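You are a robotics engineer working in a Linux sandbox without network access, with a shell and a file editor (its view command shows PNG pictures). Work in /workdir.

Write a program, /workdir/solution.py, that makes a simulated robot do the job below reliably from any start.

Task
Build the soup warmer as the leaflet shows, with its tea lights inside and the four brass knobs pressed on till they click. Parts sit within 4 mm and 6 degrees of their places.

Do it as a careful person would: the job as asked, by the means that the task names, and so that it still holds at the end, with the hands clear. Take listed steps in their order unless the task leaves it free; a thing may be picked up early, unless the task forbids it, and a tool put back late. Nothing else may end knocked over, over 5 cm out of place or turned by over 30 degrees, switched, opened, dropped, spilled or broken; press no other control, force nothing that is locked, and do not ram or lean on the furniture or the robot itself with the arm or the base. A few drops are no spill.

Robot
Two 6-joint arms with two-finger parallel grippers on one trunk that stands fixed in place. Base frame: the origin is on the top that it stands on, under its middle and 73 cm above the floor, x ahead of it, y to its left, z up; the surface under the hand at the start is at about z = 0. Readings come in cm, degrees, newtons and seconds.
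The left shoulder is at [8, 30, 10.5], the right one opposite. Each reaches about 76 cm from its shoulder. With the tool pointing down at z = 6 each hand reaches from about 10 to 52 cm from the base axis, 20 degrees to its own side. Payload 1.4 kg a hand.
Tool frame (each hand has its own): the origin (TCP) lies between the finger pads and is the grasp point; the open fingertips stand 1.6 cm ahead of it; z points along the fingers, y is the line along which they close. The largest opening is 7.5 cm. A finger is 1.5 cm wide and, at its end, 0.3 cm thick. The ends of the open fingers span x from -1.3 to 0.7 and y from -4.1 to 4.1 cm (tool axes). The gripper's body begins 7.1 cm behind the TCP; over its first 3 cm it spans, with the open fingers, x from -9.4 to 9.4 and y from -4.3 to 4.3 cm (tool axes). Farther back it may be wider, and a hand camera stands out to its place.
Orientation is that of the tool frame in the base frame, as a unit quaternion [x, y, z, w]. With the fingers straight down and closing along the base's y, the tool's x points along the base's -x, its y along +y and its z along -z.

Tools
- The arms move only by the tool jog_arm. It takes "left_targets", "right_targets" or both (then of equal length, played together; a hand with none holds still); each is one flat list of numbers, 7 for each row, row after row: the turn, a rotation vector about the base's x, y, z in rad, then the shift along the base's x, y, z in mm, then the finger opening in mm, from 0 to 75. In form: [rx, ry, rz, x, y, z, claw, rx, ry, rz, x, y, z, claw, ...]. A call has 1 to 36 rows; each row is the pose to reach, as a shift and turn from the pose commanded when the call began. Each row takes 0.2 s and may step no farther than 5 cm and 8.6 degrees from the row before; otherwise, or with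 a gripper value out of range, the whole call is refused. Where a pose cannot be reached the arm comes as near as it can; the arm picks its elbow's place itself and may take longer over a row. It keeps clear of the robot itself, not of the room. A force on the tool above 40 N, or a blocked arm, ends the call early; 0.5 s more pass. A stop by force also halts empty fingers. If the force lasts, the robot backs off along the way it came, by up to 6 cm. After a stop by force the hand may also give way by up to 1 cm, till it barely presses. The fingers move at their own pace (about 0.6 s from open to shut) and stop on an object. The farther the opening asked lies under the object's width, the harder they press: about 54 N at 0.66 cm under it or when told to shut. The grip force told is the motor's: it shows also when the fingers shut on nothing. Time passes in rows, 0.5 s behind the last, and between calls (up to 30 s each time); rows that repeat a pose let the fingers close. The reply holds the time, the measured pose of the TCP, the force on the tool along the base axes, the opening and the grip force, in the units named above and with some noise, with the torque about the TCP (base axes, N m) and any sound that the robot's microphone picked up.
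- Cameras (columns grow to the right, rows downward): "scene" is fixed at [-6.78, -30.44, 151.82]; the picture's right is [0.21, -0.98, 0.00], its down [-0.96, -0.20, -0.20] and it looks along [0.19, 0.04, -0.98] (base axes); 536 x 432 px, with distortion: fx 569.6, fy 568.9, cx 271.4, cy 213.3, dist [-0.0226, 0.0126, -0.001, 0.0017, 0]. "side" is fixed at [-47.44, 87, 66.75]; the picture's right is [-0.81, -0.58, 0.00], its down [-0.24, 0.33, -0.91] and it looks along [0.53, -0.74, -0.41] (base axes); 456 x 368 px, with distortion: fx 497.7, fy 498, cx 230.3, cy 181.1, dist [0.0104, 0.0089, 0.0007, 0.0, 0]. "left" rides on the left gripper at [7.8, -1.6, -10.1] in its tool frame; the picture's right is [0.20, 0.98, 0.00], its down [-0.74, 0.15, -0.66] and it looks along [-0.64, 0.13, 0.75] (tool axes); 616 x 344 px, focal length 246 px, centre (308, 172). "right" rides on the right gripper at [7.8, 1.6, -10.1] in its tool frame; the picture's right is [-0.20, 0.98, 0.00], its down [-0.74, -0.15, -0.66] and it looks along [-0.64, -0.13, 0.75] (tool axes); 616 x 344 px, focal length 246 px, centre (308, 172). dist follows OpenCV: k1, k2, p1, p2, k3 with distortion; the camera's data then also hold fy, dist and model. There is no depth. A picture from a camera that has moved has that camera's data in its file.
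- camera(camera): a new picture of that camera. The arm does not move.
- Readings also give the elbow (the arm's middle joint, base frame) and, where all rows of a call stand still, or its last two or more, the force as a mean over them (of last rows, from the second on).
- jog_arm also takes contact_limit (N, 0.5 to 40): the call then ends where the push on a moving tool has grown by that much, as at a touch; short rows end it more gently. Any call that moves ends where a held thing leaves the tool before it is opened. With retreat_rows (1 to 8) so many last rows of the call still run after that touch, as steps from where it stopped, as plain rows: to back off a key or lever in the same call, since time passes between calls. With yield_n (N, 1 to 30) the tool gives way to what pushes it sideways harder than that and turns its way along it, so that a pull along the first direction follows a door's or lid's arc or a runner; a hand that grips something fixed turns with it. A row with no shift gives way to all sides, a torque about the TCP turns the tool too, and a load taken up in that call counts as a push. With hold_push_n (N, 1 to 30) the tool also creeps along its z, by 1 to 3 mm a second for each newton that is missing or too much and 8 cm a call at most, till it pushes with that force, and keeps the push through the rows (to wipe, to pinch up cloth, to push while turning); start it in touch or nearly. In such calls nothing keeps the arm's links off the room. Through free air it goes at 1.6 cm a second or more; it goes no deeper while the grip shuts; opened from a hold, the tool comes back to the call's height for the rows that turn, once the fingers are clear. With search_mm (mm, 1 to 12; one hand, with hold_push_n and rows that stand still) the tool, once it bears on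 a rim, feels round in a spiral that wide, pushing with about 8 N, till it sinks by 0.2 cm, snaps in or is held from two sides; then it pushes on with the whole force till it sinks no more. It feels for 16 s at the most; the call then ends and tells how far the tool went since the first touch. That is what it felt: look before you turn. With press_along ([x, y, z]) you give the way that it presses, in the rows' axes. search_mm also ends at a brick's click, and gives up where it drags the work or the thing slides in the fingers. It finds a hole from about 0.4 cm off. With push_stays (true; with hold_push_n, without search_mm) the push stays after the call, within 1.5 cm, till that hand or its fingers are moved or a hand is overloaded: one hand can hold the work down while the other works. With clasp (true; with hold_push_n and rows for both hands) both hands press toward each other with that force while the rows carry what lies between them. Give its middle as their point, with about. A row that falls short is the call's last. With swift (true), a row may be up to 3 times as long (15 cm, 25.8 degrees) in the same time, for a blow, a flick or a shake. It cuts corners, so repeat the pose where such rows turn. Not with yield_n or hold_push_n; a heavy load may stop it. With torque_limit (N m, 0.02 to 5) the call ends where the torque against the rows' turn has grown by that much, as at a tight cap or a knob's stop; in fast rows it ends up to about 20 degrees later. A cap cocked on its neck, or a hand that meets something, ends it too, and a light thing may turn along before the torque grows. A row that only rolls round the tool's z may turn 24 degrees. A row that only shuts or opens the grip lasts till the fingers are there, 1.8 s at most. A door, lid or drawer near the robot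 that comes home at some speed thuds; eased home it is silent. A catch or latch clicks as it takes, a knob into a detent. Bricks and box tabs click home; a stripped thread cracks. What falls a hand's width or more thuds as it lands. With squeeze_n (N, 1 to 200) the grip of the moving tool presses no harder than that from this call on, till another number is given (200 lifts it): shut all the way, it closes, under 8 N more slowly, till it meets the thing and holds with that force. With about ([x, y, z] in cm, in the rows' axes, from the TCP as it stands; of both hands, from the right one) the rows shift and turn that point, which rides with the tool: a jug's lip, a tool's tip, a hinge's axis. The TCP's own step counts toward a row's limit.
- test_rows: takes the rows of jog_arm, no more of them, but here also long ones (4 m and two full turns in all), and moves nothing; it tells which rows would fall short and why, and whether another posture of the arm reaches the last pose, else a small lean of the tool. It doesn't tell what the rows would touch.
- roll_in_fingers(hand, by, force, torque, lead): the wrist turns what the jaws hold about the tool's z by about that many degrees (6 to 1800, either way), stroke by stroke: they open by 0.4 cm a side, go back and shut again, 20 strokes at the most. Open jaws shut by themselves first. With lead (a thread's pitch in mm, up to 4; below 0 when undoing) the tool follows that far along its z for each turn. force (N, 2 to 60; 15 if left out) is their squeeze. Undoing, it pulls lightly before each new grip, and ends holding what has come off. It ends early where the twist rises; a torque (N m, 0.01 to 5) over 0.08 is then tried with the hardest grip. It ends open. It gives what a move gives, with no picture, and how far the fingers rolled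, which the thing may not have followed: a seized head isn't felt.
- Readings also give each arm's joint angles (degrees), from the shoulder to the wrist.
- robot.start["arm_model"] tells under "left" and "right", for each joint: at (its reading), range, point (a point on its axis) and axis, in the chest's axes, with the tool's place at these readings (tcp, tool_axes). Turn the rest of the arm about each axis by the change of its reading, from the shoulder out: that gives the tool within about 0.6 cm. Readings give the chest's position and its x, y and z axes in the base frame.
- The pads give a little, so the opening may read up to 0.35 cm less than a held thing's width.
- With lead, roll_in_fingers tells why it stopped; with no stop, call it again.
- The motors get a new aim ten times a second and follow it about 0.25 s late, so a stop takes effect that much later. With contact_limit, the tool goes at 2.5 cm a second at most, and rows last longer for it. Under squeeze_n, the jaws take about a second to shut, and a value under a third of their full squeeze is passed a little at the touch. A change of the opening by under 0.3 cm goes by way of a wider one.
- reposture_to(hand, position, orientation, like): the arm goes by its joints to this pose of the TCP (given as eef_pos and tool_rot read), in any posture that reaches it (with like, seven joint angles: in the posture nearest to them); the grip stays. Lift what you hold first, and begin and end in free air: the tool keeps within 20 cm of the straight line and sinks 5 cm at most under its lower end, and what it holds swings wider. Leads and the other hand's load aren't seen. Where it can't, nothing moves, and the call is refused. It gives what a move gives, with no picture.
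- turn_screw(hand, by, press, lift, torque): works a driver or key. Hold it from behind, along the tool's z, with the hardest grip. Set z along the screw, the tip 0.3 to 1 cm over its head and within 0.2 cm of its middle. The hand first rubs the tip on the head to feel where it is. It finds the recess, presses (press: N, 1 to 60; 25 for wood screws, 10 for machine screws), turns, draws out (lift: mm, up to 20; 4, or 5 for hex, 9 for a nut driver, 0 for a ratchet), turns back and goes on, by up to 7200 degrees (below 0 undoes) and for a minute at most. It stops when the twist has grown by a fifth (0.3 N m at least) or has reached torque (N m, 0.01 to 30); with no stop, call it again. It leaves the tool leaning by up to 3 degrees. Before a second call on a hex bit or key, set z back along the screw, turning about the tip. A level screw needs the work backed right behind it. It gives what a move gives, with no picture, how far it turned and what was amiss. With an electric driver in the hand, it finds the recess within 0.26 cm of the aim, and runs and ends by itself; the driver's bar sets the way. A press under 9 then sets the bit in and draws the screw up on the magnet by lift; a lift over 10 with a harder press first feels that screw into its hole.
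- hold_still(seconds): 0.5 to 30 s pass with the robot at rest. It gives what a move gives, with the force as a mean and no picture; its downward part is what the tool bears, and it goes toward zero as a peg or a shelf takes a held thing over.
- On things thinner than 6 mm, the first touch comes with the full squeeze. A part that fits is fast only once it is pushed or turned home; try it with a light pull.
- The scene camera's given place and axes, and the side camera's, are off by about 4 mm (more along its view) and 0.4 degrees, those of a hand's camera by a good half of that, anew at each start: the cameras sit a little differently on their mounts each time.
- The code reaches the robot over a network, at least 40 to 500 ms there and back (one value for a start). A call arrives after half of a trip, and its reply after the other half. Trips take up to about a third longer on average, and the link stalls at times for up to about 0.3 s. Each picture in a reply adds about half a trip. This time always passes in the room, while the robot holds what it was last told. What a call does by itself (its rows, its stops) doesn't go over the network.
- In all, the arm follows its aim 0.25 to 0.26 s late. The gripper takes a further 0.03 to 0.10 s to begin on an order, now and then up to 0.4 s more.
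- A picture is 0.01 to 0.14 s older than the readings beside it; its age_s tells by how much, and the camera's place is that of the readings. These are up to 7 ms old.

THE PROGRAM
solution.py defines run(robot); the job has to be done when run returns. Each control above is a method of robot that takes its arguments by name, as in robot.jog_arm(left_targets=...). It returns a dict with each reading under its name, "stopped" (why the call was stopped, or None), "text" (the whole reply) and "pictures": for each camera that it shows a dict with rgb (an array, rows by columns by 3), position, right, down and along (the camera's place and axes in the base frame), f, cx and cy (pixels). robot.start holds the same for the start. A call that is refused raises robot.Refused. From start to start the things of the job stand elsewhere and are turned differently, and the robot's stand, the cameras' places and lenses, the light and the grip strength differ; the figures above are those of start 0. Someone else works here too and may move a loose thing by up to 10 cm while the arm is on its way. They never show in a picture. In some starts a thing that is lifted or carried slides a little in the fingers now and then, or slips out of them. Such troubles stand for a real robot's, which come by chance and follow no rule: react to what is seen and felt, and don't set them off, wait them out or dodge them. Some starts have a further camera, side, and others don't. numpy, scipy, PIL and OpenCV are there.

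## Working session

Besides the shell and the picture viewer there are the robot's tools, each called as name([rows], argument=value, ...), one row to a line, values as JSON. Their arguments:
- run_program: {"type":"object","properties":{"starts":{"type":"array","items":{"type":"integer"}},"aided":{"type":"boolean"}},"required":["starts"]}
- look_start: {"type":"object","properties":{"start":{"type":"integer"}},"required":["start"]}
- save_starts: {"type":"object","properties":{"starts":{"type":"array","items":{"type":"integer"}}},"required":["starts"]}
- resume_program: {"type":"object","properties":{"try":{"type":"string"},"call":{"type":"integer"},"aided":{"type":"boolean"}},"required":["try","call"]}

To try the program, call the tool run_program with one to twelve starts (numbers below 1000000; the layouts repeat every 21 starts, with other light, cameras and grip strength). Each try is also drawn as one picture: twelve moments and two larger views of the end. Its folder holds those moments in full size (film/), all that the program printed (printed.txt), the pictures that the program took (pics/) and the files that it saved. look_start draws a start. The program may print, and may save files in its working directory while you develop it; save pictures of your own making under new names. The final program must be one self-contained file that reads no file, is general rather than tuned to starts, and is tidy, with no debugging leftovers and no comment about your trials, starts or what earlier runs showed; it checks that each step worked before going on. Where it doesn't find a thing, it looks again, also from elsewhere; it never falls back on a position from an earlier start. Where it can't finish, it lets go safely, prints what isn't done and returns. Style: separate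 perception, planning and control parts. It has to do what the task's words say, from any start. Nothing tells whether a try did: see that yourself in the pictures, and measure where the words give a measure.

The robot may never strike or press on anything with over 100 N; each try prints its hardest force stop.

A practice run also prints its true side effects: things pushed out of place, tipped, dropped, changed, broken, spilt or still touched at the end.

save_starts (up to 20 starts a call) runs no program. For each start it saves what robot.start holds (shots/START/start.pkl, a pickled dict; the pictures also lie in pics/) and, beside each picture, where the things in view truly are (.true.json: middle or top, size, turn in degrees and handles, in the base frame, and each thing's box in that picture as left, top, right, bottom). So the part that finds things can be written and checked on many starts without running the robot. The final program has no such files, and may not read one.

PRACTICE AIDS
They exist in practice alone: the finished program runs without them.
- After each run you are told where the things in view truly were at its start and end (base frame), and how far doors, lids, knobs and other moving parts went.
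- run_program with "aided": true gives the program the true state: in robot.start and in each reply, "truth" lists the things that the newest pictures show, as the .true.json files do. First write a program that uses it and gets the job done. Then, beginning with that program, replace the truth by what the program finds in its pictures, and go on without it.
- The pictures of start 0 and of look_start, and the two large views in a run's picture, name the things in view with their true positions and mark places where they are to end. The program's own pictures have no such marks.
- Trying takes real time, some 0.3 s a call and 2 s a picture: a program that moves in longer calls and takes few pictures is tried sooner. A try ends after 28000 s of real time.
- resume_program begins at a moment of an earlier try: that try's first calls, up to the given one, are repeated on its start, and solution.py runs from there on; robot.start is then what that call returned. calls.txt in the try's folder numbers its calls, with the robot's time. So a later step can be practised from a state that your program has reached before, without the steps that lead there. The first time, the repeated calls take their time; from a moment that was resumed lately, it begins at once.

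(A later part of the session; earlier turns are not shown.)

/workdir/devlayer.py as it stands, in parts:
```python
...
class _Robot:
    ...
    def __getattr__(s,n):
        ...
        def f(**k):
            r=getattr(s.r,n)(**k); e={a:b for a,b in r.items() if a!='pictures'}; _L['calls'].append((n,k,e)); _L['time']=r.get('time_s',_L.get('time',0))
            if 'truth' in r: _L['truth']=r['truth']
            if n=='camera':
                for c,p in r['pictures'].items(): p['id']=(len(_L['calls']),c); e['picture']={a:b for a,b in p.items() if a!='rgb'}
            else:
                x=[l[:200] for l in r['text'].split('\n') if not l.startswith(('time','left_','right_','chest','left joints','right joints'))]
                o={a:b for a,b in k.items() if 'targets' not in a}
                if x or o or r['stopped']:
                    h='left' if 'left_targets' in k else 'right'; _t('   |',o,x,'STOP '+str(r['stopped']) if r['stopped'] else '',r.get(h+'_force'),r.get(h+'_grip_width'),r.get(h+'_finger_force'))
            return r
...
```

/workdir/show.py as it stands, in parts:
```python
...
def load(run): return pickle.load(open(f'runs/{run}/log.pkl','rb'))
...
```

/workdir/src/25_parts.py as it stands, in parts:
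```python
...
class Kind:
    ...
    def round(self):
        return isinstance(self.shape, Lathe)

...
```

```bash
cd /workdir && cut -c1-230 runs/011_start3/trace.txt | tail -n +14 | head -90
```

```text
[21 58s]    f10 BASE sup 0.95 n368 d0.3 at [37.26 20.48 -0.05] T0 moved [ 0.7  1.1 -0.5  0.2  0.1  0.1]
[25 77s]    f11 BASE sup 0.94 n376 d0.3 at [34.8  21.53  0.51] T5 moved [-24.   11.6   5.1   2.7   4.2  -0.8]
[27 80s]    f12 BASE sup 0.88 n359 d0.2 at [37.03 20.53 -0.09] T0 moved [-1.4  1.6 -0.9 -0.   0.  -0.2]
[29 84s]    f13 BASE sup 0.89 n371 d0.3 at [37.5  20.25  0.06] T0 moved [ 3.3 -1.1  0.6  0.2  0.1 -0.3]
[31 87s]    f14 BASE sup 0.86 n378 d0.3 at [37.23 20.37 -0.01] T0 moved [ 0.6 -0.1 -0.1 -0.1  0.1 -0.2]
[33 91s]    f15 BASE sup 0.88 n370 d0.2 at [37.26 20.33  0.1 ] T0 moved [ 0.9 -0.5  1.   0.1 -0.1 -0. ]
[35 94s]    f16 BASE sup 0.93 n374 d0.3 at [37.24 20.3   0.05] T0 moved [ 0.6 -0.8  0.5  0.   0.   0. ]
[36 94s]    base [37.18 20.38  0.  ] 105.1 truth [36.7, 21.1, 4.8] y-74.0 T0 [-70, -15] grate[39.8 49.5  2.4]T0 long tile[ 43.6 -10.4   3.7]T0 long tile[ 38.2 -10.3   3.7]T0 short tile[32.5 -3.4  3.7]T0 short tile[ 32.3 -17.    3.
[36 94s]    cal left 6 rms 0.55 [ 0.5  -0.04  0.63 -1.12  1.56 -1.52] [ 0.16 -0.05 -0.13] [ 0.52 -1.09  0.37]
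[36 94s]    cal right 6 rms 0.9 [ 0.01 -0.4   0.3   0.12  2.62 -3.9 ] [-0.24 -0.01  0.34] [ 0.29 -0.11 -0.28]
[36 94s] examine cup[21.6 13.   0.8]T0 left
[42 118s]    f17 BOARD sup 0.78 n17 d3.0 at [33.73 49.78  0.01] T0 moved [-0.3  4.2  0.1 -0.   0.  -0.2]
[42 118s]    f18 BOARD sup 0.79 n111 d0.5 at [31.52 -9.92  0.13] T0 moved [-6.2  0.8  1.3  0.   0.  -0.5]
[42 118s]    f19 CUP sup 0.77 n374 d0.2 at [21.07 13.34  0.91] T0 moved [-5.3  3.4  0.6 -0.  -0.   0. ]
[42 118s]    -> truth [20.7, 14.0, 0.9] y-9.0 T0 cup[21.1 13.3  0.9]T0l+0.06 cup[20.4 67.9  0.8]T0 cup[13.2 40.9  0.8]T0
[42 118s] pick left cup[21.1 13.3  0.9]T0l c1.3 ->0 [37.2 20.4  2.6]T0 pitch0
[44 127s]    f20 CUP sup 0.92 n187 d0.5 at [21.06 13.35  0.88] T0 moved [-0.1  0.1 -0.3 -0.1  0.1 -0. ]
[51 134s]    | {'squeeze_n': 30} []  [-0.1, 0.7, 1.0] 4.68 26.0
[53 136s]    f21 CUP sup 0.85 n131 d0.8 at [21.04 13.45  4.68] T0 moved [ 0.4 -0.2  0.5 -0.5 -0.4  0. ]
[53 136s]    f22 CUP sup 0.54 n126 d1.9 at [21.07 13.41  4.71] T5 moved [ 0.6 -0.6  0.8  3.3  2.4 -0. ]
[53 136s] seat 0
[56 140s]    f23 CUP sup 0.87 n131 d0.8 at [36.99 20.32  5.31] T1 moved [ 0.1  0.1  0.1 -0.  -0.6  0. ]
[56 140s]    f24 CUP sup 0.87 n131 d1.1 at [37.   20.32  5.31] T1 moved [ 0.1  0.1  0.1  0.  -0.6  0. ]
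[56 140s]    f25 BASE sup 0.88 n292 d0.2 at [37.02 20.51  0.  ] T0 moved [-1.6  1.3  0.  -0.2  0.3 -0.1]
[61 143s]    f26 CUP sup 0.82 n131 d0.8 at [36.87 20.63  3.35] T1 moved [-0.1 -0.   0.1 -0.1  0.1 -0. ]
[61 143s]    f27 CUP sup 0.82 n131 d1.1 at [36.85 20.63  3.37] T1 moved [-0.2 -0.   0.3 -0.   0.3 -0. ]
[61 143s]    f28 BASE sup 0.87 n268 d0.2 at [36.93 20.5   0.05] T1 moved [-0.9 -0.1  0.5 -0.3  0.4  0.1]
[61 143s]    . over [ 1.4  0.5 -1.9  0.4  0.1 -0.1]
[67 149s]    f29 CUP sup 0.85 n131 d0.8 at [36.98 20.54  2.76] T0 moved [-0.   0.   0.   0.   0.1 -0. ]
[67 149s]    f30 CUP sup 0.83 n131 d1.1 at [36.98 20.54  2.77] T0 moved [-0.1  0.   0.1  0.1  0.2 -0. ]
[67 149s]    f31 BASE sup 0.87 n256 d0.2 at [36.95 20.43  0.01] T0 moved [ 0.2 -0.7  0.1 -0.2  0.4 -0.2]
[67 149s]    . in [ 0.9 -0.4  1.  -0.1  0.1  0. ] -0.35
[69 152s]    | {} ['stopped in row 4 (left hand): the held thing left the tool; the commanded pose is now the measured one'] STOP stopped in row 4 (left hand): the held thing left the tool; the commanded pose is now the measured o
[69 152s]   TROUBLE the left arm stopped in row 4 (left hand): the held thing left the tool; the commanded pose is now the measured one
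[69 152s]    -> truth [36.6, 21.2, 2.7] y21.0 T0 truth [36.7, 21.1, 4.8] y-74.0 T0
[69 152s] recover
[70 153s] examine cup[20.4 67.9  0.8]T0 left
[75 164s]    f32 BOARD sup 0.77 n99 d0.4 at [33.49 49.67 -0.09] T0 moved [-2.8  3.1 -0.9 -0.   0.  -0.4]
[75 164s]    f33 BOARD sup 0.00 n0 d4.3 at [31.52 -9.92  0.  ] T0 moved [0. 0. 0. 0. 0. 0.]
[75 164s]    f34 CUP sup 0.86 n374 d0.2 at [20.11 68.5   0.86] T0 moved [-2.9  6.   0.1 -0.  -0.   0. ]
[75 164s]    -> truth [19.6, 69.2, 0.9] y-49.0 T0 cup[20.1 68.5  0.9]T0l+0.01 cup[13.2 40.9  0.8]T0
[75 164s] pick left cup[20.1 68.5  0.9]T0l c1.4 ->0 [37.  20.4  2.6]T0 pitch10
[77 170s]    f35 CUP sup 0.89 n187 d0.5 at [20.13 68.46  0.84] T0 moved [ 0.2 -0.4 -0.1 -0.   0.1 -0. ]
[85 178s]    | {'squeeze_n': 30} []  [-0.2, -1.0, 0.6] 4.71 25.6
[87 180s]    f36 CUP sup 0.63 n135 d0.9 at [20.1  68.39  4.47] T0 moved [-0.1  0.3  0.5  0.7  0.1 -0. ]
[87 180s]    f37 CUP sup 0.46 n111 d2.3 at [20.09 67.96  5.16] T4 moved [-0.2 -4.   7.4 -3.1  1.1 -0. ]
[87 180s] seat 0
[91 188s]    f38 CUP sup 0.66 n134 d0.8 at [36.8  20.57  4.9 ] T1 moved [ 0.1 -0.3  0.  -0.6 -0.5  0. ]
[91 188s]    f39 CUP sup 0.66 n134 d1.2 at [36.82 20.57  4.88] T1 moved [ 0.3 -0.3 -0.2 -0.7 -0.7  0. ]
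[91 188s]    f40 BASE sup 0.74 n297 d0.2 at [37.01 20.38 -0.16] T0 moved [ 0.5 -0.5 -1.6 -0.2  0.4  0.2]
[96 192s]    f41 CUP sup 0.65 n133 d0.9 at [37.12 20.4   4.07] T1 moved [ 0.2 -0.  -0.1 -0.3 -0.5  0. ]
[96 192s]    f42 CUP sup 0.64 n133 d1.3 at [37.1  20.41  4.09] T1 moved [ 0.1  0.1  0.1 -0.  -0.6  0. ]
[96 192s]    f43 BASE sup 0.75 n288 d0.2 at [37.06 20.4  -0.14] T0 moved [ 0.5  0.3 -1.4  0.   0.1 -0.1]
[96 192s]    . over [-0.1 -0.5  7.1 -0.6  0.8 -0.1]
[102 198s]    | {} ['stops so far: 1, the hardest at 40 N', 'stopped in row 2 (left hand): the force on the tool passed its limit at 40 N (the readings are from after the stop); the commanded pose is now the measured one'] STOP st
[102 198s]   TROUBLE the left arm stopped in row 2 (left hand): the force on the tool passed its limit at 40 N (the readings are from after the stop); the commanded pose is now the measured one
[102 198s]    -> truth [36.8, 21.1, 2.7] y21.0 T0 truth [36.7, 21.1, 4.8] y-74.0 T0
[102 198s] recover
[103 200s]    | {} ['stops so far: 1, the hardest at 40 N']  [0.7, 0.7, -3.1] 4.67 32.3
[103 200s] set_down
[104 203s]    | {} ['stops so far: 1, the hardest at 40 N']  [-4.5, -0.8, -6.3] 4.67 32.0
[105 208s]    | {} ['stops so far: 1, the hardest at 40 N']  [-2.5, -8.6, -1.6] 4.67 31.5
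[106 209s]    | {} ['stops so far: 1, the hardest at 40 N']  [-1.6, -3.1, -0.2] 4.67 31.8
[107 210s]    | {} ['stops so far: 1, the hardest at 40 N']  [0.2, -0.4, 0.8] 4.67 32.0
[108 211s]    | {} ['stops so far: 1, the hardest at 40 N']  [1.0, 1.0, 0.6] 6.78 0.1
[109 212s]    | {} ['stops so far: 1, the hardest at 40 N']  [0.2, -0.4, -1.7] 6.78 0.0
[109 212s] examine cup[20.1 68.5  1. ]T0l left
[110 214s]    | {} ['stops so far: 1, the hardest at 40 N']  [0.3, 1.2, 0.2] 7.48 0.1
[112 217s]    | {} ['stops so far: 1, the hardest at 40 N']  [-1.1, -5.3, -2.1] 7.48 0.1
[113 217s]    f44 BOARD sup 0.62 n64 d0.6 at [33.44 49.64 -0.07] T0 moved [-0.4 -0.3 -0.7 -0.  -0.   0.1]
[113 217s]    f45 BOARD sup 0.00 n0 d4.3 at [31.52 -9.92  0.  ] T0 moved [0. 0. 0. 0. 0. 0.]
[113 217s]    f46 CUP sup 0.88 n374 d0.2 at [20.04 68.59  0.79] T0 moved [ -0.7   0.9  -1.6   0.    0.  -75. ]
[113 217s]    -> truth [19.5, 69.3, 0.9] y-50.0 T0 cup[20.  68.6  0.9]T0l-0.06 cup[13.2 40.9  0.8]T0
[113 217s] pick left cup[20.  68.6  0.9]T0l c1.4 ->0 [37.1 20.4  2.6]T0 pitch10
[114 225s]    | {} ['stops so far: 1, the hardest at 40 N']  [-0.3, -0.9, -0.2] 6.74 0.0
[115 225s]    f47 CUP sup 0.89 n187 d0.5 at [20.01 68.57  0.82] T0 moved [-0.3 -0.2  0.3 -0.   0.1 -0. ]
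[116 226s]    | {} ['stops so far: 1, the hardest at 40 N']  [0.4, 2.2, 0.3] 6.74 0.0
[117 227s]    | {} ['stops so far: 1, the hardest at 40 N']  [0.2, -0.3, 1.1] 6.74 0.2
[118 228s]    | {} ['stops so far: 1, the hardest at 40 N']  [-2.8, -6.3, -1.8] 6.74 0.2
[119 229s]    | {} ['stops so far: 1, the hardest at 40 N']  [2.6, 6.4, 1.0] 6.74 0.1
[120 230s]    | {} ['stops so far: 1, the hardest at 40 N']  [-1.0, 2.1, -1.1] 6.74 0.0
[121 231s]    | {'squeeze_n': 30} ['stops so far: 1, the hardest at 40 N']  [1.9, 5.9, 1.9] 4.68 32.9
[122 233s]    | {} ['stops so far: 1, the hardest at 40 N']  [-0.9, -0.6, -1.6] 4.68 32.0
[123 233s]    f48 CUP sup 0.59 n134 d0.9 at [19.93 68.56  4.22] T1 moved [-0.3 -0.1  0.3  1.1 -0.4 -0. ]
[123 233s]    f49 CUP sup 0.32 n112 d2.8 at [19.82 67.99  4.91] T7 moved [-1.4 -5.8  7.1 -5.8  1.9  0. ]
[123 233s] seat 0
[124 238s]    | {} ['stops so far: 1, the hardest at 40 N']  [-4.2, 2.4, -3.1] 4.68 32.1
[125 240s]    | {} ['stops so far: 1, the hardest at 40 N']  [3.0, -0.8, 1.7] 4.68 32.0
[126 240s]    f50 CUP sup 0.73 n133 d0.9 at [37.17 20.53  5.62] T1 moved [-0.2 -0.1  0.3 -0.2  0.  -0. ]
[126 240s]    f51 CUP sup 0.52 n122 d2.7 at [36.99 20.6   5.9 ] T5 moved [-1.9  0.5  3.1  0.8  5.6  0.1]
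```

```bash
cd /workdir && cat > calls.py <<'E'
import pickle,sys,numpy as np
np.set_printoptions(precision=2,suppress=True,linewidth=200)
L=pickle.load(open(f'runs/{sys.argv[1]}/log.pkl','rb'))
for i in range(int(sys.argv[2]),int(sys.argv[3])+1):
    n,k,e=L['calls'][i-1]
    if n=='camera': print(i,'camera',k['camera']); continue
    h='left' if 'left_targets' in k else 'right'; r=np.reshape(k[h+'_targets'],(-1,7))
    print(i,e['time_s'],h[0],len(r),'last',r[-1].round(1),{a:b for a,b in k.items() if 'targ' not in a},'pos',e[h+'_eef_pos'],'F',e[h+'_force'],'w',e[h+'_grip_width'],e[h+'_finger_force'],e.get('heard',''),(e['stopped'] or '')[:50])
E
python3 calls.py 011_start3 62 70; echo; python3 calls.py 011_start10 50 57;  echo; python3 calls.py 011_start10 220 226; echo; python3 calls.py 011_start2 509 514; sed -i "s/if not l.startswith(('time',/if not l.startswith(('stops so far','time',/" devlayer.py
```

```text
62 144.4 l 1 last [ 0.  -0.   0.   0.7 -0.4  0.7  0. ] {} pos [36.67, 21.3, 4.56] F [-4.3, 0.4, -2.7] w 4.67 31.9  
63 145.2 l 1 last [-0.   0.  -0.   0.2 -0.8  0.3  0. ] {} pos [36.68, 21.13, 4.6] F [-1.4, 0.5, -1.2] w 4.67 31.7  
64 145.9 l 1 last [ 0.   0.   0.   0.1  0.9 -0.1  0. ] {} pos [36.7, 21.2, 4.58] F [-0.1, 0.6, -1.1] w 4.67 31.7  
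65 147.5 l 5 last [ 0.   0.   0.  -0.2  0.2 -8.9  0. ] {} pos [36.86, 21.22, 4.26] F [-0.4, 0.6, 0.8] w 4.67 31.9  
66 148.9 l 4 last [ 0.   0.  -0.  -1.8 -0.  -5.7  0. ] {} pos [36.71, 21.16, 3.91] F [-3.5, 0.3, 1.2] w 4.67 31.8  
67 camera left
68 150.2 l 1 last [ 0.  0.  0.  0.  0.  0. 56.] {} pos [36.68, 21.09, 3.67] F [-1.2, -0.9, 0.3] w 5.69 6.8  
69 151.5 l 5 last [ 0.   0.   0.  -0.2  0.5 40.1 56. ] {} pos [36.49, 21.23, 4.69] F [0.5, 0.3, 0.4] w 5.59 0.0  stopped in row 4 (left hand): the held thing left 
70 152.9 l 4 last [ 0.   0.   0.  -0.2  0.4 35.1 56. ] {} pos [36.43, 21.28, 7.9] F [1.2, 0.5, -1.7] w 5.59 0.0  

50 138.8 l 1 last [-0.  -0.  -0.   0.4 -0.3 -5.4 68. ] {} pos [10.77, 45.53, 5.07] F [-1.1, -3.3, -2.3] w 6.81 0.1  
51 140.3 l 4 last [ -0.   -0.    0.   -0.1   0.5 -27.2  68. ] {} pos [10.76, 45.62, 2.42] F [-0.1, -3.0, -0.2] w 6.81 0.1  
52 141.2 l 1 last [ 0.  -0.  -0.  -0.  -0.4 -2.7 68. ] {} pos [10.75, 45.58, 2.14] F [-0.4, -0.1, 0.5] w 6.81 0.0  
53 143.2 l 1 last [0. 0. 0. 0. 0. 0. 0.] {'squeeze_n': 30} pos [10.79, 45.52, 2.08] F [-1.1, -3.6, 0.6] w 4.62 28.4  
54 145.1 l 5 last [ 0.   0.  -0.   0.4 -0.3 40.1  0. ] {} pos [10.78, 45.51, 5.82] F [0.8, -0.2, -1.2] w 4.62 28.2  
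55 camera left
56 148.5 l 23 last [   0.4   -0.6   -1.8  339.8 -297.1  144.8    0. ] {} pos [22.71, 47.41, 9.44] F [-2.9, -1.7, -2.3] w 1.25 0.0  stopped in row 9 (left hand): the held thing left 
57 150.0 l 4 last [-0.   0.   0.  -1.   0.4 35.   0. ] {} pos [22.68, 47.61, 12.9] F [0.4, 0.4, -2.2] w 0.0 2.6  

220 441.7 l 4 last [ -0.    0.   -0.   -0.1  -0.3 -29.2  58. ] {} pos [36.36, 72.24, 2.45] F [1.4, 2.1, 0.5] w 5.78 0.1  
221 442.6 l 1 last [ 0.  -0.  -0.   0.7 -0.1  1.7 58. ] {} pos [36.4, 72.17, 2.43] F [0.8, 2.4, 0.6] w 5.78 0.0  
222 443.5 l 1 last [ 0.  -0.   0.   0.3  0.6  1.9 58. ] {} pos [36.45, 72.16, 2.41] F [-2.3, -1.3, -1.8] w 5.78 0.0  
223 444.5 l 1 last [-0.  -0.   0.  -0.2  0.7  2.1 58. ] {} pos [36.5, 72.29, 2.92] F [-6.0, -7.6, -2.2] w 5.78 0.1  
224 446.4 l 1 last [0. 0. 0. 0. 0. 0. 0.] {'squeeze_n': 25} pos [36.49, 72.37, 3.24] F [0.9, -0.2, 0.3] w 3.62 23.2  
225 449.0 l 4 last [-0.   0.   0.  -1.  -0.1 40.   0. ] {} pos [36.57, 72.18, 7.2] F [3.0, 4.2, 0.8] w 0.76 0.0  stopped in row 4 (left hand): the held thing left 
226 450.6 l 4 last [-0.   0.  -0.  -0.8 -0.2 26.2  0. ] {} pos [36.5, 72.26, 10.14] F [-2.7, -3.0, -1.3] w 0.03 0.1  

509 923.7 l 1 last [ 0.  -0.   0.  -0.6 -1.2 -0.3  0. ] {} pos [32.7, 2.29, 6.14] F [5.2, -5.3, 1.5] w 3.65 24.9  
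510 925.5 l 6 last [ 0.   0.   0.   0.3 -0.3 -9.7  0. ] {} pos [32.76, 2.35, 5.37] F [0.3, 0.1, 3.9] w 3.65 24.4  
511 camera left
512 927.0 l 1 last [ 0.  0.  0.  0.  0.  0. 46.] {} pos [32.71, 2.35, 5.27] F [-0.1, 0.3, 1.0] w 4.62 3.0  
513 928.2 l 5 last [ 0.   0.   0.   0.3  0.7 40.  46. ] {} pos [32.72, 2.42, 5.96] F [0.3, -1.1, 1.2] w 4.58 0.1  stopped in row 4 (left hand): the held thing left 
514 929.5 l 4 last [ 0.   0.   0.   0.3  0.7 35.  46. ] {} pos [32.76, 2.42, 9.22] F [-1.0, 2.4, -2.4] w 4.58 0.1  
```

```bash
cd /workdir && cat > tr.sh <<'E'
#!/bin/bash
# tr.sh run [from to] : trace without fits and plain replies
grep -v -E '^\[[0-9]+ [0-9]+s\]    (f[0-9]+ |\. over|\| \{\} \[.stops so far[^]]*N.\] )' runs/$1/trace.txt | awk -v a=${2:-0} -v b=${3:-99999} '{n=substr($1,2)+0; if (n>=a && n<=b) print}' | cut -c1-${4:-190}
E
chmod +x tr.sh; ./tr.sh 011_start8 36 420 170 | grep -v "squeeze_n" | head -120
```

```text
[43 116s]    base [34.18 -5.76  0.  ] 91.3 truth [34.3, -5.4, 4.8] y-89.0 T0 [-70, -70] grate[34.4 25.   2.4]T0 long tile[ 39.3 -36.4   3.7]T0 long tile[ 33.9 -36.4   3.7
[43 116s]    cal left 6 rms 0.61 [ 0.75 -0.08  0.08  1.16  2.55 -0.97] [-0.05 -0.07  0.11] [ 0.61 -0.74 -0.06]
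[43 116s]    cal right 6 rms 2.64 [ 0.49 -0.06  0.18  0.48  0.59 -0.84] [ 0.12 -0.04 -0.07] [ 0.36 -0.36 -0.14]
[43 116s] examine cup[19.8  4.3  0.8]T0 right
[48 134s]    -> truth [19.7, 4.9, 0.9] y-25.0 T0 cup[19.2  4.5  0.9]T0r+0.20 cup[20.1 46.   0.8]T0 cup[ 22.8 -11.9   0.8]T0
[48 134s] pick right cup[19.2  4.5  0.9]T0r c1.3 ->0 [34.2 -5.8  2.6]T0 pitch5
[57 151s] seat 0
[72 167s]    . in [-0.3 -0.4  0.4 -1.  -0.   0.1] -0.41
[75 170s]    . left [-0.6 -0.8  0.2  0.2 -0.5  0. ]
[75 170s]    -> truth [34.2, -5.5, 2.7] y-57.0 T0 truth [34.3, -5.4, 4.8] y-89.0 T0
[75 170s] examine cup[20.1 46.   0.8]T0 left
[81 185s]    -> truth [19.6, 46.3, 0.9] y26.0 T0 cup[19.5 45.9  0.9]T0l+0.19 cup[ 22.8 -11.9   0.8]T0
[81 185s] pick left cup[19.5 45.9  0.9]T0l c1.4 ->2 [33.9  0.2  2.6]T0 pitch5
[92 202s] seat 2
[108 222s]    . in [ 0.6 -0.7 -0.  -0.   0.4  0.2] -0.45
[111 225s]    . left [-0.1  1.3  0.2  0.3 -0.  -0. ]
[111 225s]    -> truth [34.1, 0.7, 2.7] y-77.0 T0 truth [34.3, -5.4, 4.8] y-89.0 T0
[111 225s] examine cup[ 22.8 -11.9   0.8]T0 right
[119 246s]    -> truth [22.5, -11.2, 0.9] y74.0 T0 cup[ 22.2 -11.5   1.2]T10r+0.00
[119 246s] pick right cup[ 22.2 -11.5   1.2]T10r c1.7 ->1 [ 34.3 -11.7   2.6]T0 pitch7
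[127 261s] seat 1
[142 278s]    . in [ 0.1 -0.4 -0.3 -0.4 -0.1  0.3] -0.48
[145 282s]    . left [-0.6 -1.   0.1  0.2 -0.8 -0. ]
[145 282s]    -> truth [34.3, -11.5, 2.7] y151.0 T0 truth [34.3, -5.4, 4.8] y-89.0 T0
[145 282s] examine tea light[ 25.8 -15.5   0.8]T0 right
[151 297s]    -> truth [39.1, 9.5, 0.9] y-1.0 T0 tea light[12.9 29.5  0.8]T0 tea light[ 13.5 -27.8   0.8]T0 tea light[39.   9.1  0.8]T0 tea light[ 4.5 36.7  0.8]T0 tea li
[151 297s] examine tea light[39.   9.1  0.8]T0 left
[159 324s]    -> truth [39.1, 9.5, 0.9] y-1.0 T0 tea light[39.   9.1  1. ]T7l+0.00 tea light[12.9 29.5  0.8]T0 tea light[ 13.5 -27.8   0.8]T0 tea light[ 4.5 36.7  0.8]T0 
[159 324s] pick left tea light[39.   9.1  1. ]T7l c2.5 ->2 [34.   0.4  2.9]T0 pitch16
[172 347s] seat 2
[186 363s]    . in [ 1.  -1.1  9.7 -0.1 -0.5  0. ] -0.33
[189 366s]    . left [ 1.1  0.5  1.4 -0.8 -1.6 -0. ]
[189 366s]    -> truth [34.2, 0.7, 3.1] y44.0 T0 truth [34.3, -5.4, 4.8] y-89.0 T0
[189 366s] examine tea light[12.9 29.5  0.8]T0 left
[189 366s]    -> truth [7.4, 10.3, 0.9] y-64.0 T0 tea light[ 13.5 -27.8   0.8]T0 tea light[ 4.5 36.7  0.8]T0 tea light[33.9 19.   1.6]T0 tea light[-0.6 10.9  0.8]T0 tea l
[189 366s] examine tea light[ 13.5 -27.8   0.8]T0 right
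[189 366s]    -> truth [34.2, 0.7, 3.1] y44.0 T0 tea light[ 4.5 36.7  0.8]T0 tea light[33.9 19.   1.6]T0 tea light[-0.6 10.9  0.8]T0 tea light[13.8 31.9  0.8]T0 tea light
[189 366s] examine tea light[33.9 19.   1.6]T0 left
[194 377s]    -> truth [34.2, 0.7, 3.1] y44.0 T0 tea light[ 4.5 36.7  0.8]T0 tea light[-0.6 10.9  0.8]T0 tea light[13.8 31.9  0.8]T0 tea light[ 7.2 10.   0.8]T0 tea light
[194 377s] examine tea light[-0.6 10.9  0.8]T0 left
[200 395s]    -> truth [-0.3, 11.3, 0.9] y89.0 T0 tea light[-0.4 10.8  0.8]T3l+0.22 tea light[ 4.5 36.7  0.8]T0 tea light[13.8 31.9  0.8]T0 tea light[ 7.2 10.   0.8]T0 te
[200 395s] pick left tea light[-0.4 10.8  0.8]T3l c2.4 ->0 [34.2 -5.7  2.9]T0 pitch7
[201 401s]    | {} ["left hand out of reach, approached as far as the arm can: row 8 (row 8: the arm would meet the robot's body; short by 0.2 cm and 5.0 degrees)"]  [1.1
[202 402s]    | {} ["left hand out of reach, approached as far as the arm can: row 2 (row 2: the arm would meet the robot's body; short by 0.2 cm and 6.0 degrees)"]  [-0.
[203 404s]    | {} ["left hand out of reach, approached as far as the arm can: row 2 (row 2: the arm would meet the robot's body; short by 0.2 cm and 6.0 degrees)"]  [-0.
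[204 405s]    | {} ["left hand out of reach, approached as far as the arm can: row 2 (row 2: the arm would meet the robot's body; short by 0.3 cm and 6.0 degrees)"]  [-0.
[205 406s]    | {} ["left hand out of reach, approached as far as the arm can: row 2 (row 2: the arm would meet the robot's body; short by 0.2 cm and 6.0 degrees)"]  [-0.
[207 407s]    | {} ["left hand out of reach, approached as far as the arm can: row 2 (row 2: the arm would meet the robot's body; short by 0.4 cm and 6.0 degrees)"]  [-0.
[208 408s]    | {} ["left hand out of reach, approached as far as the arm can: row 2 (row 2: the arm would meet the robot's body; short by 0.4 cm and 6.0 degrees)"]  [0.2
[209 409s]    | {} ["left hand out of reach, approached as far as the arm can: row 2 (row 2: the arm would meet the robot's body; short by 0.3 cm and 6.0 degrees)"]  [-0.
[210 410s]    | {} ["left hand out of reach, approached as far as the arm can: row 2 (row 2: the arm would meet the robot's body; short by 0.4 cm and 6.0 degrees)"]  [-0.
[211 411s]    | {} ["left hand out of reach, approached as far as the arm can: row 1 (row 1: the arm would meet the robot's body; short by 0.6 cm and 2.0 degrees)"]  [-0.
[212 412s]    | {} ["left hand out of reach, approached as far as the arm can: row 1 (row 1: the arm would meet the robot's body; short by 0.6 cm and 2.0 degrees)"]  [0.4
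[213 413s]    | {} ["left hand out of reach, approached as far as the arm can: row 1 (row 1: the arm would meet the robot's body; short by 0.6 cm and 2.0 degrees)"]  [0.2
[214 414s]    | {} ["left hand out of reach, approached as far as the arm can: row 1 (row 1: the arm would meet the robot's body; short by 0.6 cm and 2.0 degrees)"]  [0.3
[217 420s]    | {} ["left hand out of reach, approached as far as the arm can: row 1 (row 1: the arm would meet the robot's body; short by 0.6 cm and 0.0 degrees)"]  [0.2
[217 420s] examine tea light[-0.4 10.8  0.8]T3l left
[218 421s]    | {} ["left hand out of reach, approached as far as the arm can: row 1 (row 1: the arm would meet the robot's body; short by 0.8 cm and 0.0 degrees)"]  [-0.
[223 430s]    -> truth [-0.3, 11.3, 0.9] y89.0 T0 tea light[-0.4 10.8  0.9]T3l+0.22 tea light[ 4.5 36.7  0.8]T0 tea light[13.8 31.9  0.8]T0 tea light[ 7.2 10.   0.8]T0 te
[223 430s] pick left tea light[-0.4 10.8  0.9]T3l c2.4 ->0 [34.2 -5.7  2.9]T0 pitch7
[226 442s]    | {} ["left hand out of reach, approached as far as the arm can: row 4 (row 4: the arm would meet the robot's body; short by 0.4 cm and 0.0 degrees)"]  [-1.
[227 443s]    | {} ["left hand out of reach, approached as far as the arm can: row 1 (row 1: the arm would meet the robot's body; short by 1.8 cm and 0.0 degrees)"]  [-0.
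[228 444s]    | {} ["left hand out of reach, approached as far as the arm can: row 1 (row 1: the arm would meet the robot's body; short by 1.8 cm and 0.0 degrees)"]  [0.6
[229 445s]    | {} ["left hand out of reach, approached as far as the arm can: row 1 (row 1: the arm would meet the robot's body; short by 1.8 cm and 0.0 degrees)"]  [-0.
[230 446s]    | {} ["left hand out of reach, approached as far as the arm can: row 1 (row 1: the arm would meet the robot's body; short by 1.7 cm and 0.0 degrees)"]  [-0.
[232 447s]    | {} ["left hand out of reach, approached as far as the arm can: row 1 (row 1: the arm would meet the robot's body; short by 0.4 cm and 0.0 degrees)"]  [-0.
[233 448s]    | {} ["left hand out of reach, approached as far as the arm can: row 1 (row 1: the arm would meet the robot's body; short by 0.5 cm and 0.0 degrees)"]  [-0.
[234 448s]    | {} ["left hand out of reach, approached as far as the arm can: row 1 (row 1: the arm would meet the robot's body; short by 0.3 cm and 0.0 degrees)"]  [-0.
[235 449s]    | {} ["left hand out of reach, approached as far as the arm can: row 1 (row 1: the arm would meet the robot's body; short by 0.4 cm and 0.0 degrees)"]  [-0.
[236 450s]    | {} ["left hand out of reach, approached as far as the arm can: row 1 (row 1: the arm would meet the robot's body; short by 0.5 cm and 0.0 degrees)"]  [-0.
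[237 451s]    | {} ["left hand out of reach, approached as far as the arm can: row 1 (row 1: the arm would meet the robot's body; short by 0.4 cm and 0.0 degrees)"]  [-0.
[238 452s]    | {} ["left hand out of reach, approached as far as the arm can: row 1 (row 1: the arm would meet the robot's body; short by 0.6 cm and 0.0 degrees)"]  [0.1
[239 453s]    | {} ["left hand out of reach, approached as far as the arm can: row 1 (row 1: the arm would meet the robot's body; short by 0.6 cm and 0.0 degrees)"]  [-0.
[242 459s] examine tea light[-0.4 10.8  0.9]T3l left
[247 469s]    -> truth [-0.3, 11.3, 0.9] y89.0 T0 tea light[-0.3 10.8  0.9]T3l+0.23 tea light[ 4.5 36.7  0.8]T0 tea light[13.8 31.9  0.8]T0 tea light[ 7.2 10.   0.8]T0 te
[247 469s] pick left tea light[-0.3 10.8  0.9]T3l c2.4 ->0 [34.2 -5.7  2.9]T0 pitch7
[250 482s]    | {} ["left hand out of reach, approached as far as the arm can: row 4 (row 4: the arm would meet the robot's body; short by 0.8 cm and 0.0 degrees)"]  [-1.
[251 482s]    | {} ["left hand out of reach, approached as far as the arm can: row 1 (row 1: the arm would meet the robot's body; short by 0.3 cm and 0.0 degrees)"]  [-0.
[252 483s]    | {} ["left hand out of reach, approached as far as the arm can: row 1 (row 1: the arm would meet the robot's body; short by 0.3 cm and 0.0 degrees)"]  [-0.
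[253 484s]    | {} ["left hand out of reach, approached as far as the arm can: row 1 (row 1: the arm would meet the robot's body; short by 0.3 cm and 0.0 degrees)"]  [-0.
[254 485s]    | {} ["left hand out of reach, approached as far as the arm can: row 1 (row 1: the arm would meet the robot's body; short by 0.4 cm and 0.0 degrees)"]  [0.8
[256 486s]    | {} ["left hand out of reach, approached as far as the arm can: row 1 (row 1: the arm would meet the robot's body; short by 0.5 cm and 0.0 degrees)"]  [-0.
[257 487s]    | {} ["left hand out of reach, approached as far as the arm can: row 1 (row 1: the arm would meet the robot's body; short by 0.4 cm and 0.0 degrees)"]  [-0.
[258 488s]    | {} ["left hand out of reach, approached as far as the arm can: row 1 (row 1: the arm would meet the robot's body; short by 0.4 cm and 0.0 degrees)"]  [-0.
[259 489s]    | {} ["left hand out of reach, approached as far as the arm can: row 1 (row 1: the arm would meet the robot's body; short by 0.4 cm and 0.0 degrees)"]  [-0.
[260 490s]    | {} ["left hand out of reach, approached as far as the arm can: row 1 (row 1: the arm would meet the robot's body; short by 0.6 cm and 0.0 degrees)"]  [0.2
[261 491s]    | {} ["left hand out of reach, approached as far as the arm can: row 1 (row 1: the arm would meet the robot's body; short by 0.5 cm and 0.0 degrees)"]  [-0.
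[262 492s]    | {} ["left hand out of reach, approached as far as the arm can: row 1 (row 1: the arm would meet the robot's body; short by 0.6 cm and 0.0 degrees)"]  [-0.
[263 493s]    | {} ["left hand out of reach, approached as far as the arm can: row 1 (row 1: the arm would meet the robot's body; short by 0.6 cm and 0.0 degrees)"]  [-0.
[266 499s] examine tea light[-0.3 10.8  0.9]T3l left
[271 508s]    -> truth [-0.3, 11.3, 0.9] y89.0 T0 tea light[-0.3 10.9  0.9]T4l+0.25 tea light[ 4.5 36.7  0.8]T0 tea light[13.8 31.9  0.8]T0 tea light[ 7.2 10.   0.8]T0 te
[271 508s] pick left tea light[-0.3 10.9  0.9]T4l c2.4 ->0 [34.2 -5.7  2.9]T0 pitch6
[274 520s]    | {} ["left hand out of reach, approached as far as the arm can: row 4 (row 4: the arm would meet the robot's body; short by 1.1 cm and 0.0 degrees)"]  [0.5
[275 521s]    | {} ["left hand out of reach, approached as far as the arm can: row 1 (row 1: the arm would meet the robot's body; short by 0.5 cm and 0.0 degrees)"]  [0.6
[276 522s]    | {} ["left hand out of reach, approached as far as the arm can: row 1 (row 1: the arm would meet the robot's body; short by 0.4 cm and 0.0 degrees)"]  [-0.
[277 523s]    | {} ["left hand out of reach, approached as far as the arm can: row 1 (row 1: the arm would meet the robot's body; short by 0.4 cm and 0.0 degrees)"]  [-0.
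[278 524s]    | {} ["left hand out of reach, approached as far as the arm can: row 1 (row 1: the arm would meet the robot's body; short by 0.4 cm and 0.0 degrees)"]  [0.5
[280 525s]    | {} ["left hand out of reach, approached as far as the arm can: row 1 (row 1: the arm would meet the robot's body; short by 0.5 cm and 0.0 degrees)"]  [0.8
[281 526s]    | {} ["left hand out of reach, approached as far as the arm can: row 1 (row 1: the arm would meet the robot's body; short by 0.6 cm and 0.0 degrees)"]  [-0.
[282 527s]    | {} ["left hand out of reach, approached as far as the arm can: row 1 (row 1: the arm would meet the robot's body; short by 0.5 cm and 0.0 degrees)"]  [-0.
[283 528s]    | {} ["left hand out of reach, approached as far as the arm can: row 1 (row 1: the arm would meet the robot's body; short by 0.5 cm and 0.0 degrees)"]  [-0.
[284 529s]    | {} ["left hand out of reach, approached as far as the arm can: row 1 (row 1: the arm would meet the robot's body; short by 0.7 cm and 0.0 degrees)"]  [-1.
[285 530s]    | {} ["left hand out of reach, approached as far as the arm can: row 1 (row 1: the arm would meet the robot's body; short by 0.7 cm and 0.0 degrees)"]  [-0.
[286 530s]    | {} ["left hand out of reach, approached as far as the arm can: row 1 (row 1: the arm would meet the robot's body; short by 0.7 cm and 0.0 degrees)"]  [0.1
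[287 531s]    | {} ["left hand out of reach, approached as far as the arm can: row 1 (row 1: the arm would meet the robot's body; short by 0.6 cm and 0.0 degrees)"]  [0.0
[290 538s] examine tea light[-0.3 10.9  0.9]T4l left
[295 547s]    -> truth [-0.3, 11.3, 0.9] y89.0 T0 tea light[-0.3 10.8  0.8]T3l+0.21 tea light[ 4.5 36.7  0.8]T0 tea light[13.8 31.9  0.8]T0 tea light[ 7.2 10.   0.8]T0 te
[295 547s] pick left tea light[-0.3 10.8  0.8]T3l c2.4 ->0 [34.2 -5.7  2.9]T0 pitch7
[298 559s]    | {} ["left hand out of reach, approached as far as the arm can: row 4 (row 4: the arm would meet the robot's body; short by 0.7 cm and 0.0 degrees)"]  [0.0
[299 560s]    | {} ["left hand out of reach, approached as far as the arm can: row 1 (row 1: the arm would meet the robot's body; short by 0.4 cm and 0.0 degrees)"]  [0.5
[300 561s]    | {} ["left hand out of reach, approached as far as the arm can: row 1 (row 1: the arm would meet the robot's body; short by 0.4 cm and 0.0 degrees)"]  [-0.
[301 562s]    | {} ["left hand out of reach, approached as far as the arm can: row 1 (row 1: the arm would meet the robot's body; short by 0.3 cm and 0.0 degrees)"]  [-0.
[302 562s]    | {} ["left hand out of reach, approached as far as the arm can: row 1 (row 1: the arm would meet the robot's body; short by 0.4 cm and 0.0 degrees)"]  [-0.
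[304 564s]    | {} ["left hand out of reach, approached as far as the arm can: row 1 (row 1: the arm would meet the robot's body; short by 0.4 cm and 0.0 degrees)"]  [-1.
[305 564s]    | {} ["left hand out of reach, approached as far as the arm can: row 1 (row 1: the arm would meet the robot's body; short by 0.5 cm and 0.0 degrees)"]  [0.0
[306 565s]    | {} ["left hand out of reach, approached as far as the arm can: row 1 (row 1: the arm would meet the robot's body; short by 0.5 cm and 0.0 degrees)"]  [0.8
[307 566s]    | {} ["left hand out of reach, approached as far as the arm can: row 1 (row 1: the arm would meet the robot's body; short by 0.5 cm and 0.0 degrees)"]  [0.2
[308 567s]    | {} ["left hand out of reach, approached as far as the arm can: row 1 (row 1: the arm would meet the robot's body; short by 0.6 cm and 0.0 degrees)"]  [-0.
[309 568s]    | {} ["left hand out of reach, approached as far as the arm can: row 1 (row 1: the arm would meet the robot's body; short by 0.4 cm and 0.0 degrees)"]  [-0.
[310 569s]    | {} ["left hand out of reach, approached as far as the arm can: row 1 (row 1: the arm would meet the robot's body; short by 0.7 cm and 0.0 degrees)"]  [-1.
```

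```bash
cd /workdir && cat > tr.sh <<'E'
#!/bin/bash
# tr.sh run [from to width] : trace without fits and plain replies
grep -v -E '^\[[0-9]+ [0-9]+s\]    (f[0-9]+ |\. over|\| \{\} \[.stops so far[^]]*N.\] |\| \{.squeeze_n)' runs/$1/trace.txt | awk -v a=${2:-0} -v b=${3:-99999} '{n=substr($1,2)+0; if (n>=a && n<=b) { if ($0 ~ /out of reach, appr/) {if (!o) {sub(/.*row [0-9]+: /,"     REACH " n " "); sub(/\).*/,""); print}; o=1} else {o=0; print}}}' | sed -E 's/ [0-9]+s\]/]/; s/tea light/tl/g; s/ +/ /g; s/\[ /[/g' | cut -c1-${4:-150}
E
./tr.sh 011_start10 420 614 150; python3 calls.py 011_start10 445 452
```

```text
[437] . in [4. -0.1 57.3 0.1 2.2 0.2] 0.08
[449] . in [1.6 -1. 54.9 -0.6 0.5 -0.1] -0.43
[450] | {} ['stops so far: 1, the hardest at 42 N', 'stopped in row 9 (left hand): the force on the tool passed its limit at 42 N (the readings are fr
[450] TROUBLE the left arm stopped in row 9 (left hand): the force on the tool passed its limit at 42 N (the readings are from after the stop); the co
[450] -> truth [38.2, 19.6, 9.8] y-89.0 T5 truth [33.5, 19.6, 4.8] y-93.0 T0
[450] recover
[451] set_down
[459] examine long tile[35.8 -13. 3.8]T0l left
[463] -> truth [37.2, -13.1, 3.7] y-93.0 T0 long tile[40.6 -13.3 3.7]T0 long tile[36.4 -13.5 3.8]T0l-0.12
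[463] examine long tile[40.6 -13.3 3.7]T0 right
[469] -> truth [41.4, -12.6, 3.7] y-94.0 T0 long tile[40.4 -13.1 3.7]T0r-0.88 long tile[36.4 -13.5 3.8]T0l-0.12
[469] pick right long tile[40.4 -13.1 3.7]T0r c4.3 ->1 [26.7 18.9 4.6]T0 pitch30
[481] seat 1
[502] . in [3.1 -1.1 58.1 -1.5 0.3 0.4] -0.13
[513] . in [-0.2 3.8 54. 0.2 1.3 0.5] -0.39
[515] . down [15.4 3.7 22.9 -2.5 3.5 2.6]
[518] . left [-1.1 0. -0.4 -1.3 -2.4 1.2]
[518] -> truth [27.7, 19.6, 7.6] y-95.0 T20 truth [33.5, 19.6, 4.8] y-93.0 T0
[518] pick left long tile[36.4 -13.5 3.8]T0l c4.4 ->0 [38.3 18.8 4.6]T0 pitch25
[532] seat 0
[545] . in [0.9 0.3 53.4 0. 0.2 -0. ] -0.63
[547] . down [-0.4 0.3 -0.2 0.1 8.2 1.1]
[550] . left [-0.6 0. -0.1 -0.4 0.1 -0.1]
[550] -> truth [38.9, 19.3, 4.6] y-93.0 T0 truth [33.5, 19.6, 4.8] y-93.0 T0
[550] examine short tile[29.8 -5.9 3.7]T0 left
[554] -> truth [30.6, -5.1, 3.7] y-94.0 T0 short tile[29.7 -5.5 3.7]T0l+0.08 short tile[29.1 -19.5 3.7]T0
[554] pick left short tile[29.7 -5.5 3.7]T0l c2.4 ->0 [32.1 9. 4.6]T0 pitch15
[564] seat 0
[575] . in [0.6 0. 52.7 -0.2 0. -0.1] -0.71
[577] . down [0.5 -0.7 2.5 -0.3 0.2 -0.1]
[580] . left [0. 0.3 0. 0. -0.3 -0. ]
[580] -> truth [32.9, 9.6, 4.6] y-3.0 T0 truth [33.5, 19.6, 4.8] y-93.0 T0
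[580] examine short tile[29.1 -19.5 3.7]T0 left
[584] -> truth [29.8, -18.7, 3.7] y-94.0 T0 short tile[29.1 -19.4 3.7]T0l-0.22
[584] pick left short tile[29.1 -19.4 3.7]T0l c2.9 ->1 [33. 29.2 4.6]T0 pitch30
[592] seat 1
[602] . in [0.7 -0.2 54.4 -0.1 -0.1 0.1] -0.55
[604] . down [-0. -1.9 -1.6 0. -0. -0.1]
[607] . left [0.2 -0.2 0.4 0.1 -0.7 -0.2]
[607] -> truth [33.9, 29.5, 4.6] y-3.0 T0 truth [33.5, 19.6, 4.8] y-93.0 T0
[607] examine grate[38.2 49.8 2.4]T0 left
[611] -> truth [38.9, 50.5, 2.4] y-90.0 T0 grate[38. 50.1 2.4]T0l+0.08
[611] TROUBLE a grate lies where it cannot be gripped
[611] recover
[612] TROUBLE a grate lies where it cannot be gripped
[612] recover
[613] TROUBLE a grate lies where it cannot be gripped
[613] recover
[614] TROUBLE a grate lies where it cannot be gripped
[614] recover
[614] Traceback (most recent call last):
445 857.2 l 1 last [-0.  -0.  -0.   0.7 -2.7  1.7  0. ] {} pos [38.84, 22.21, 11.86] F [-3.2, 17.6, 3.5] w 0.47 50.0  
446 858.2 l 1 last [-0.  -0.   0.   0.3 -1.6  1.4  0. ] {} pos [38.87, 22.12, 11.87] F [1.3, 22.3, 7.5] w 0.48 50.1  
447 860.0 l 5 last [-0.  -0.   0.  -0.  -0.8 -8.7  0. ] {} pos [38.88, 21.88, 11.25] F [-4.2, 18.0, 4.5] w 0.48 50.0  
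448 860.9 l 1 last [ 0.   0.  -0.  -0.1  1.6 -2.5  0. ] {} pos [38.85, 21.93, 11.19] F [-2.6, 17.4, 6.2] w 0.48 49.7  
449 camera left
450 864.0 l 9 last [  0.    0.    0.    0.3  -0.9 -53.9   0. ] {} pos [38.1, 22.56, 9.9] F [-0.1, 1.1, 1.7] w 0.47 49.9  stopped in row 9 (left hand): the force on the too
451 865.5 l 4 last [ 0.   0.  -0.  -0.1  0.  35.   0. ] {} pos [38.54, 22.27, 12.52] F [-1.5, -0.3, -3.4] w 0.47 49.9  
452 867.3 l 3 last [ 0.   0.  -0.  -0.1  0.  30.   0. ] {} pos [38.73, 22.2, 15.44] F [-1.2, 0.3, -2.1] w 0.47 50.5  
```

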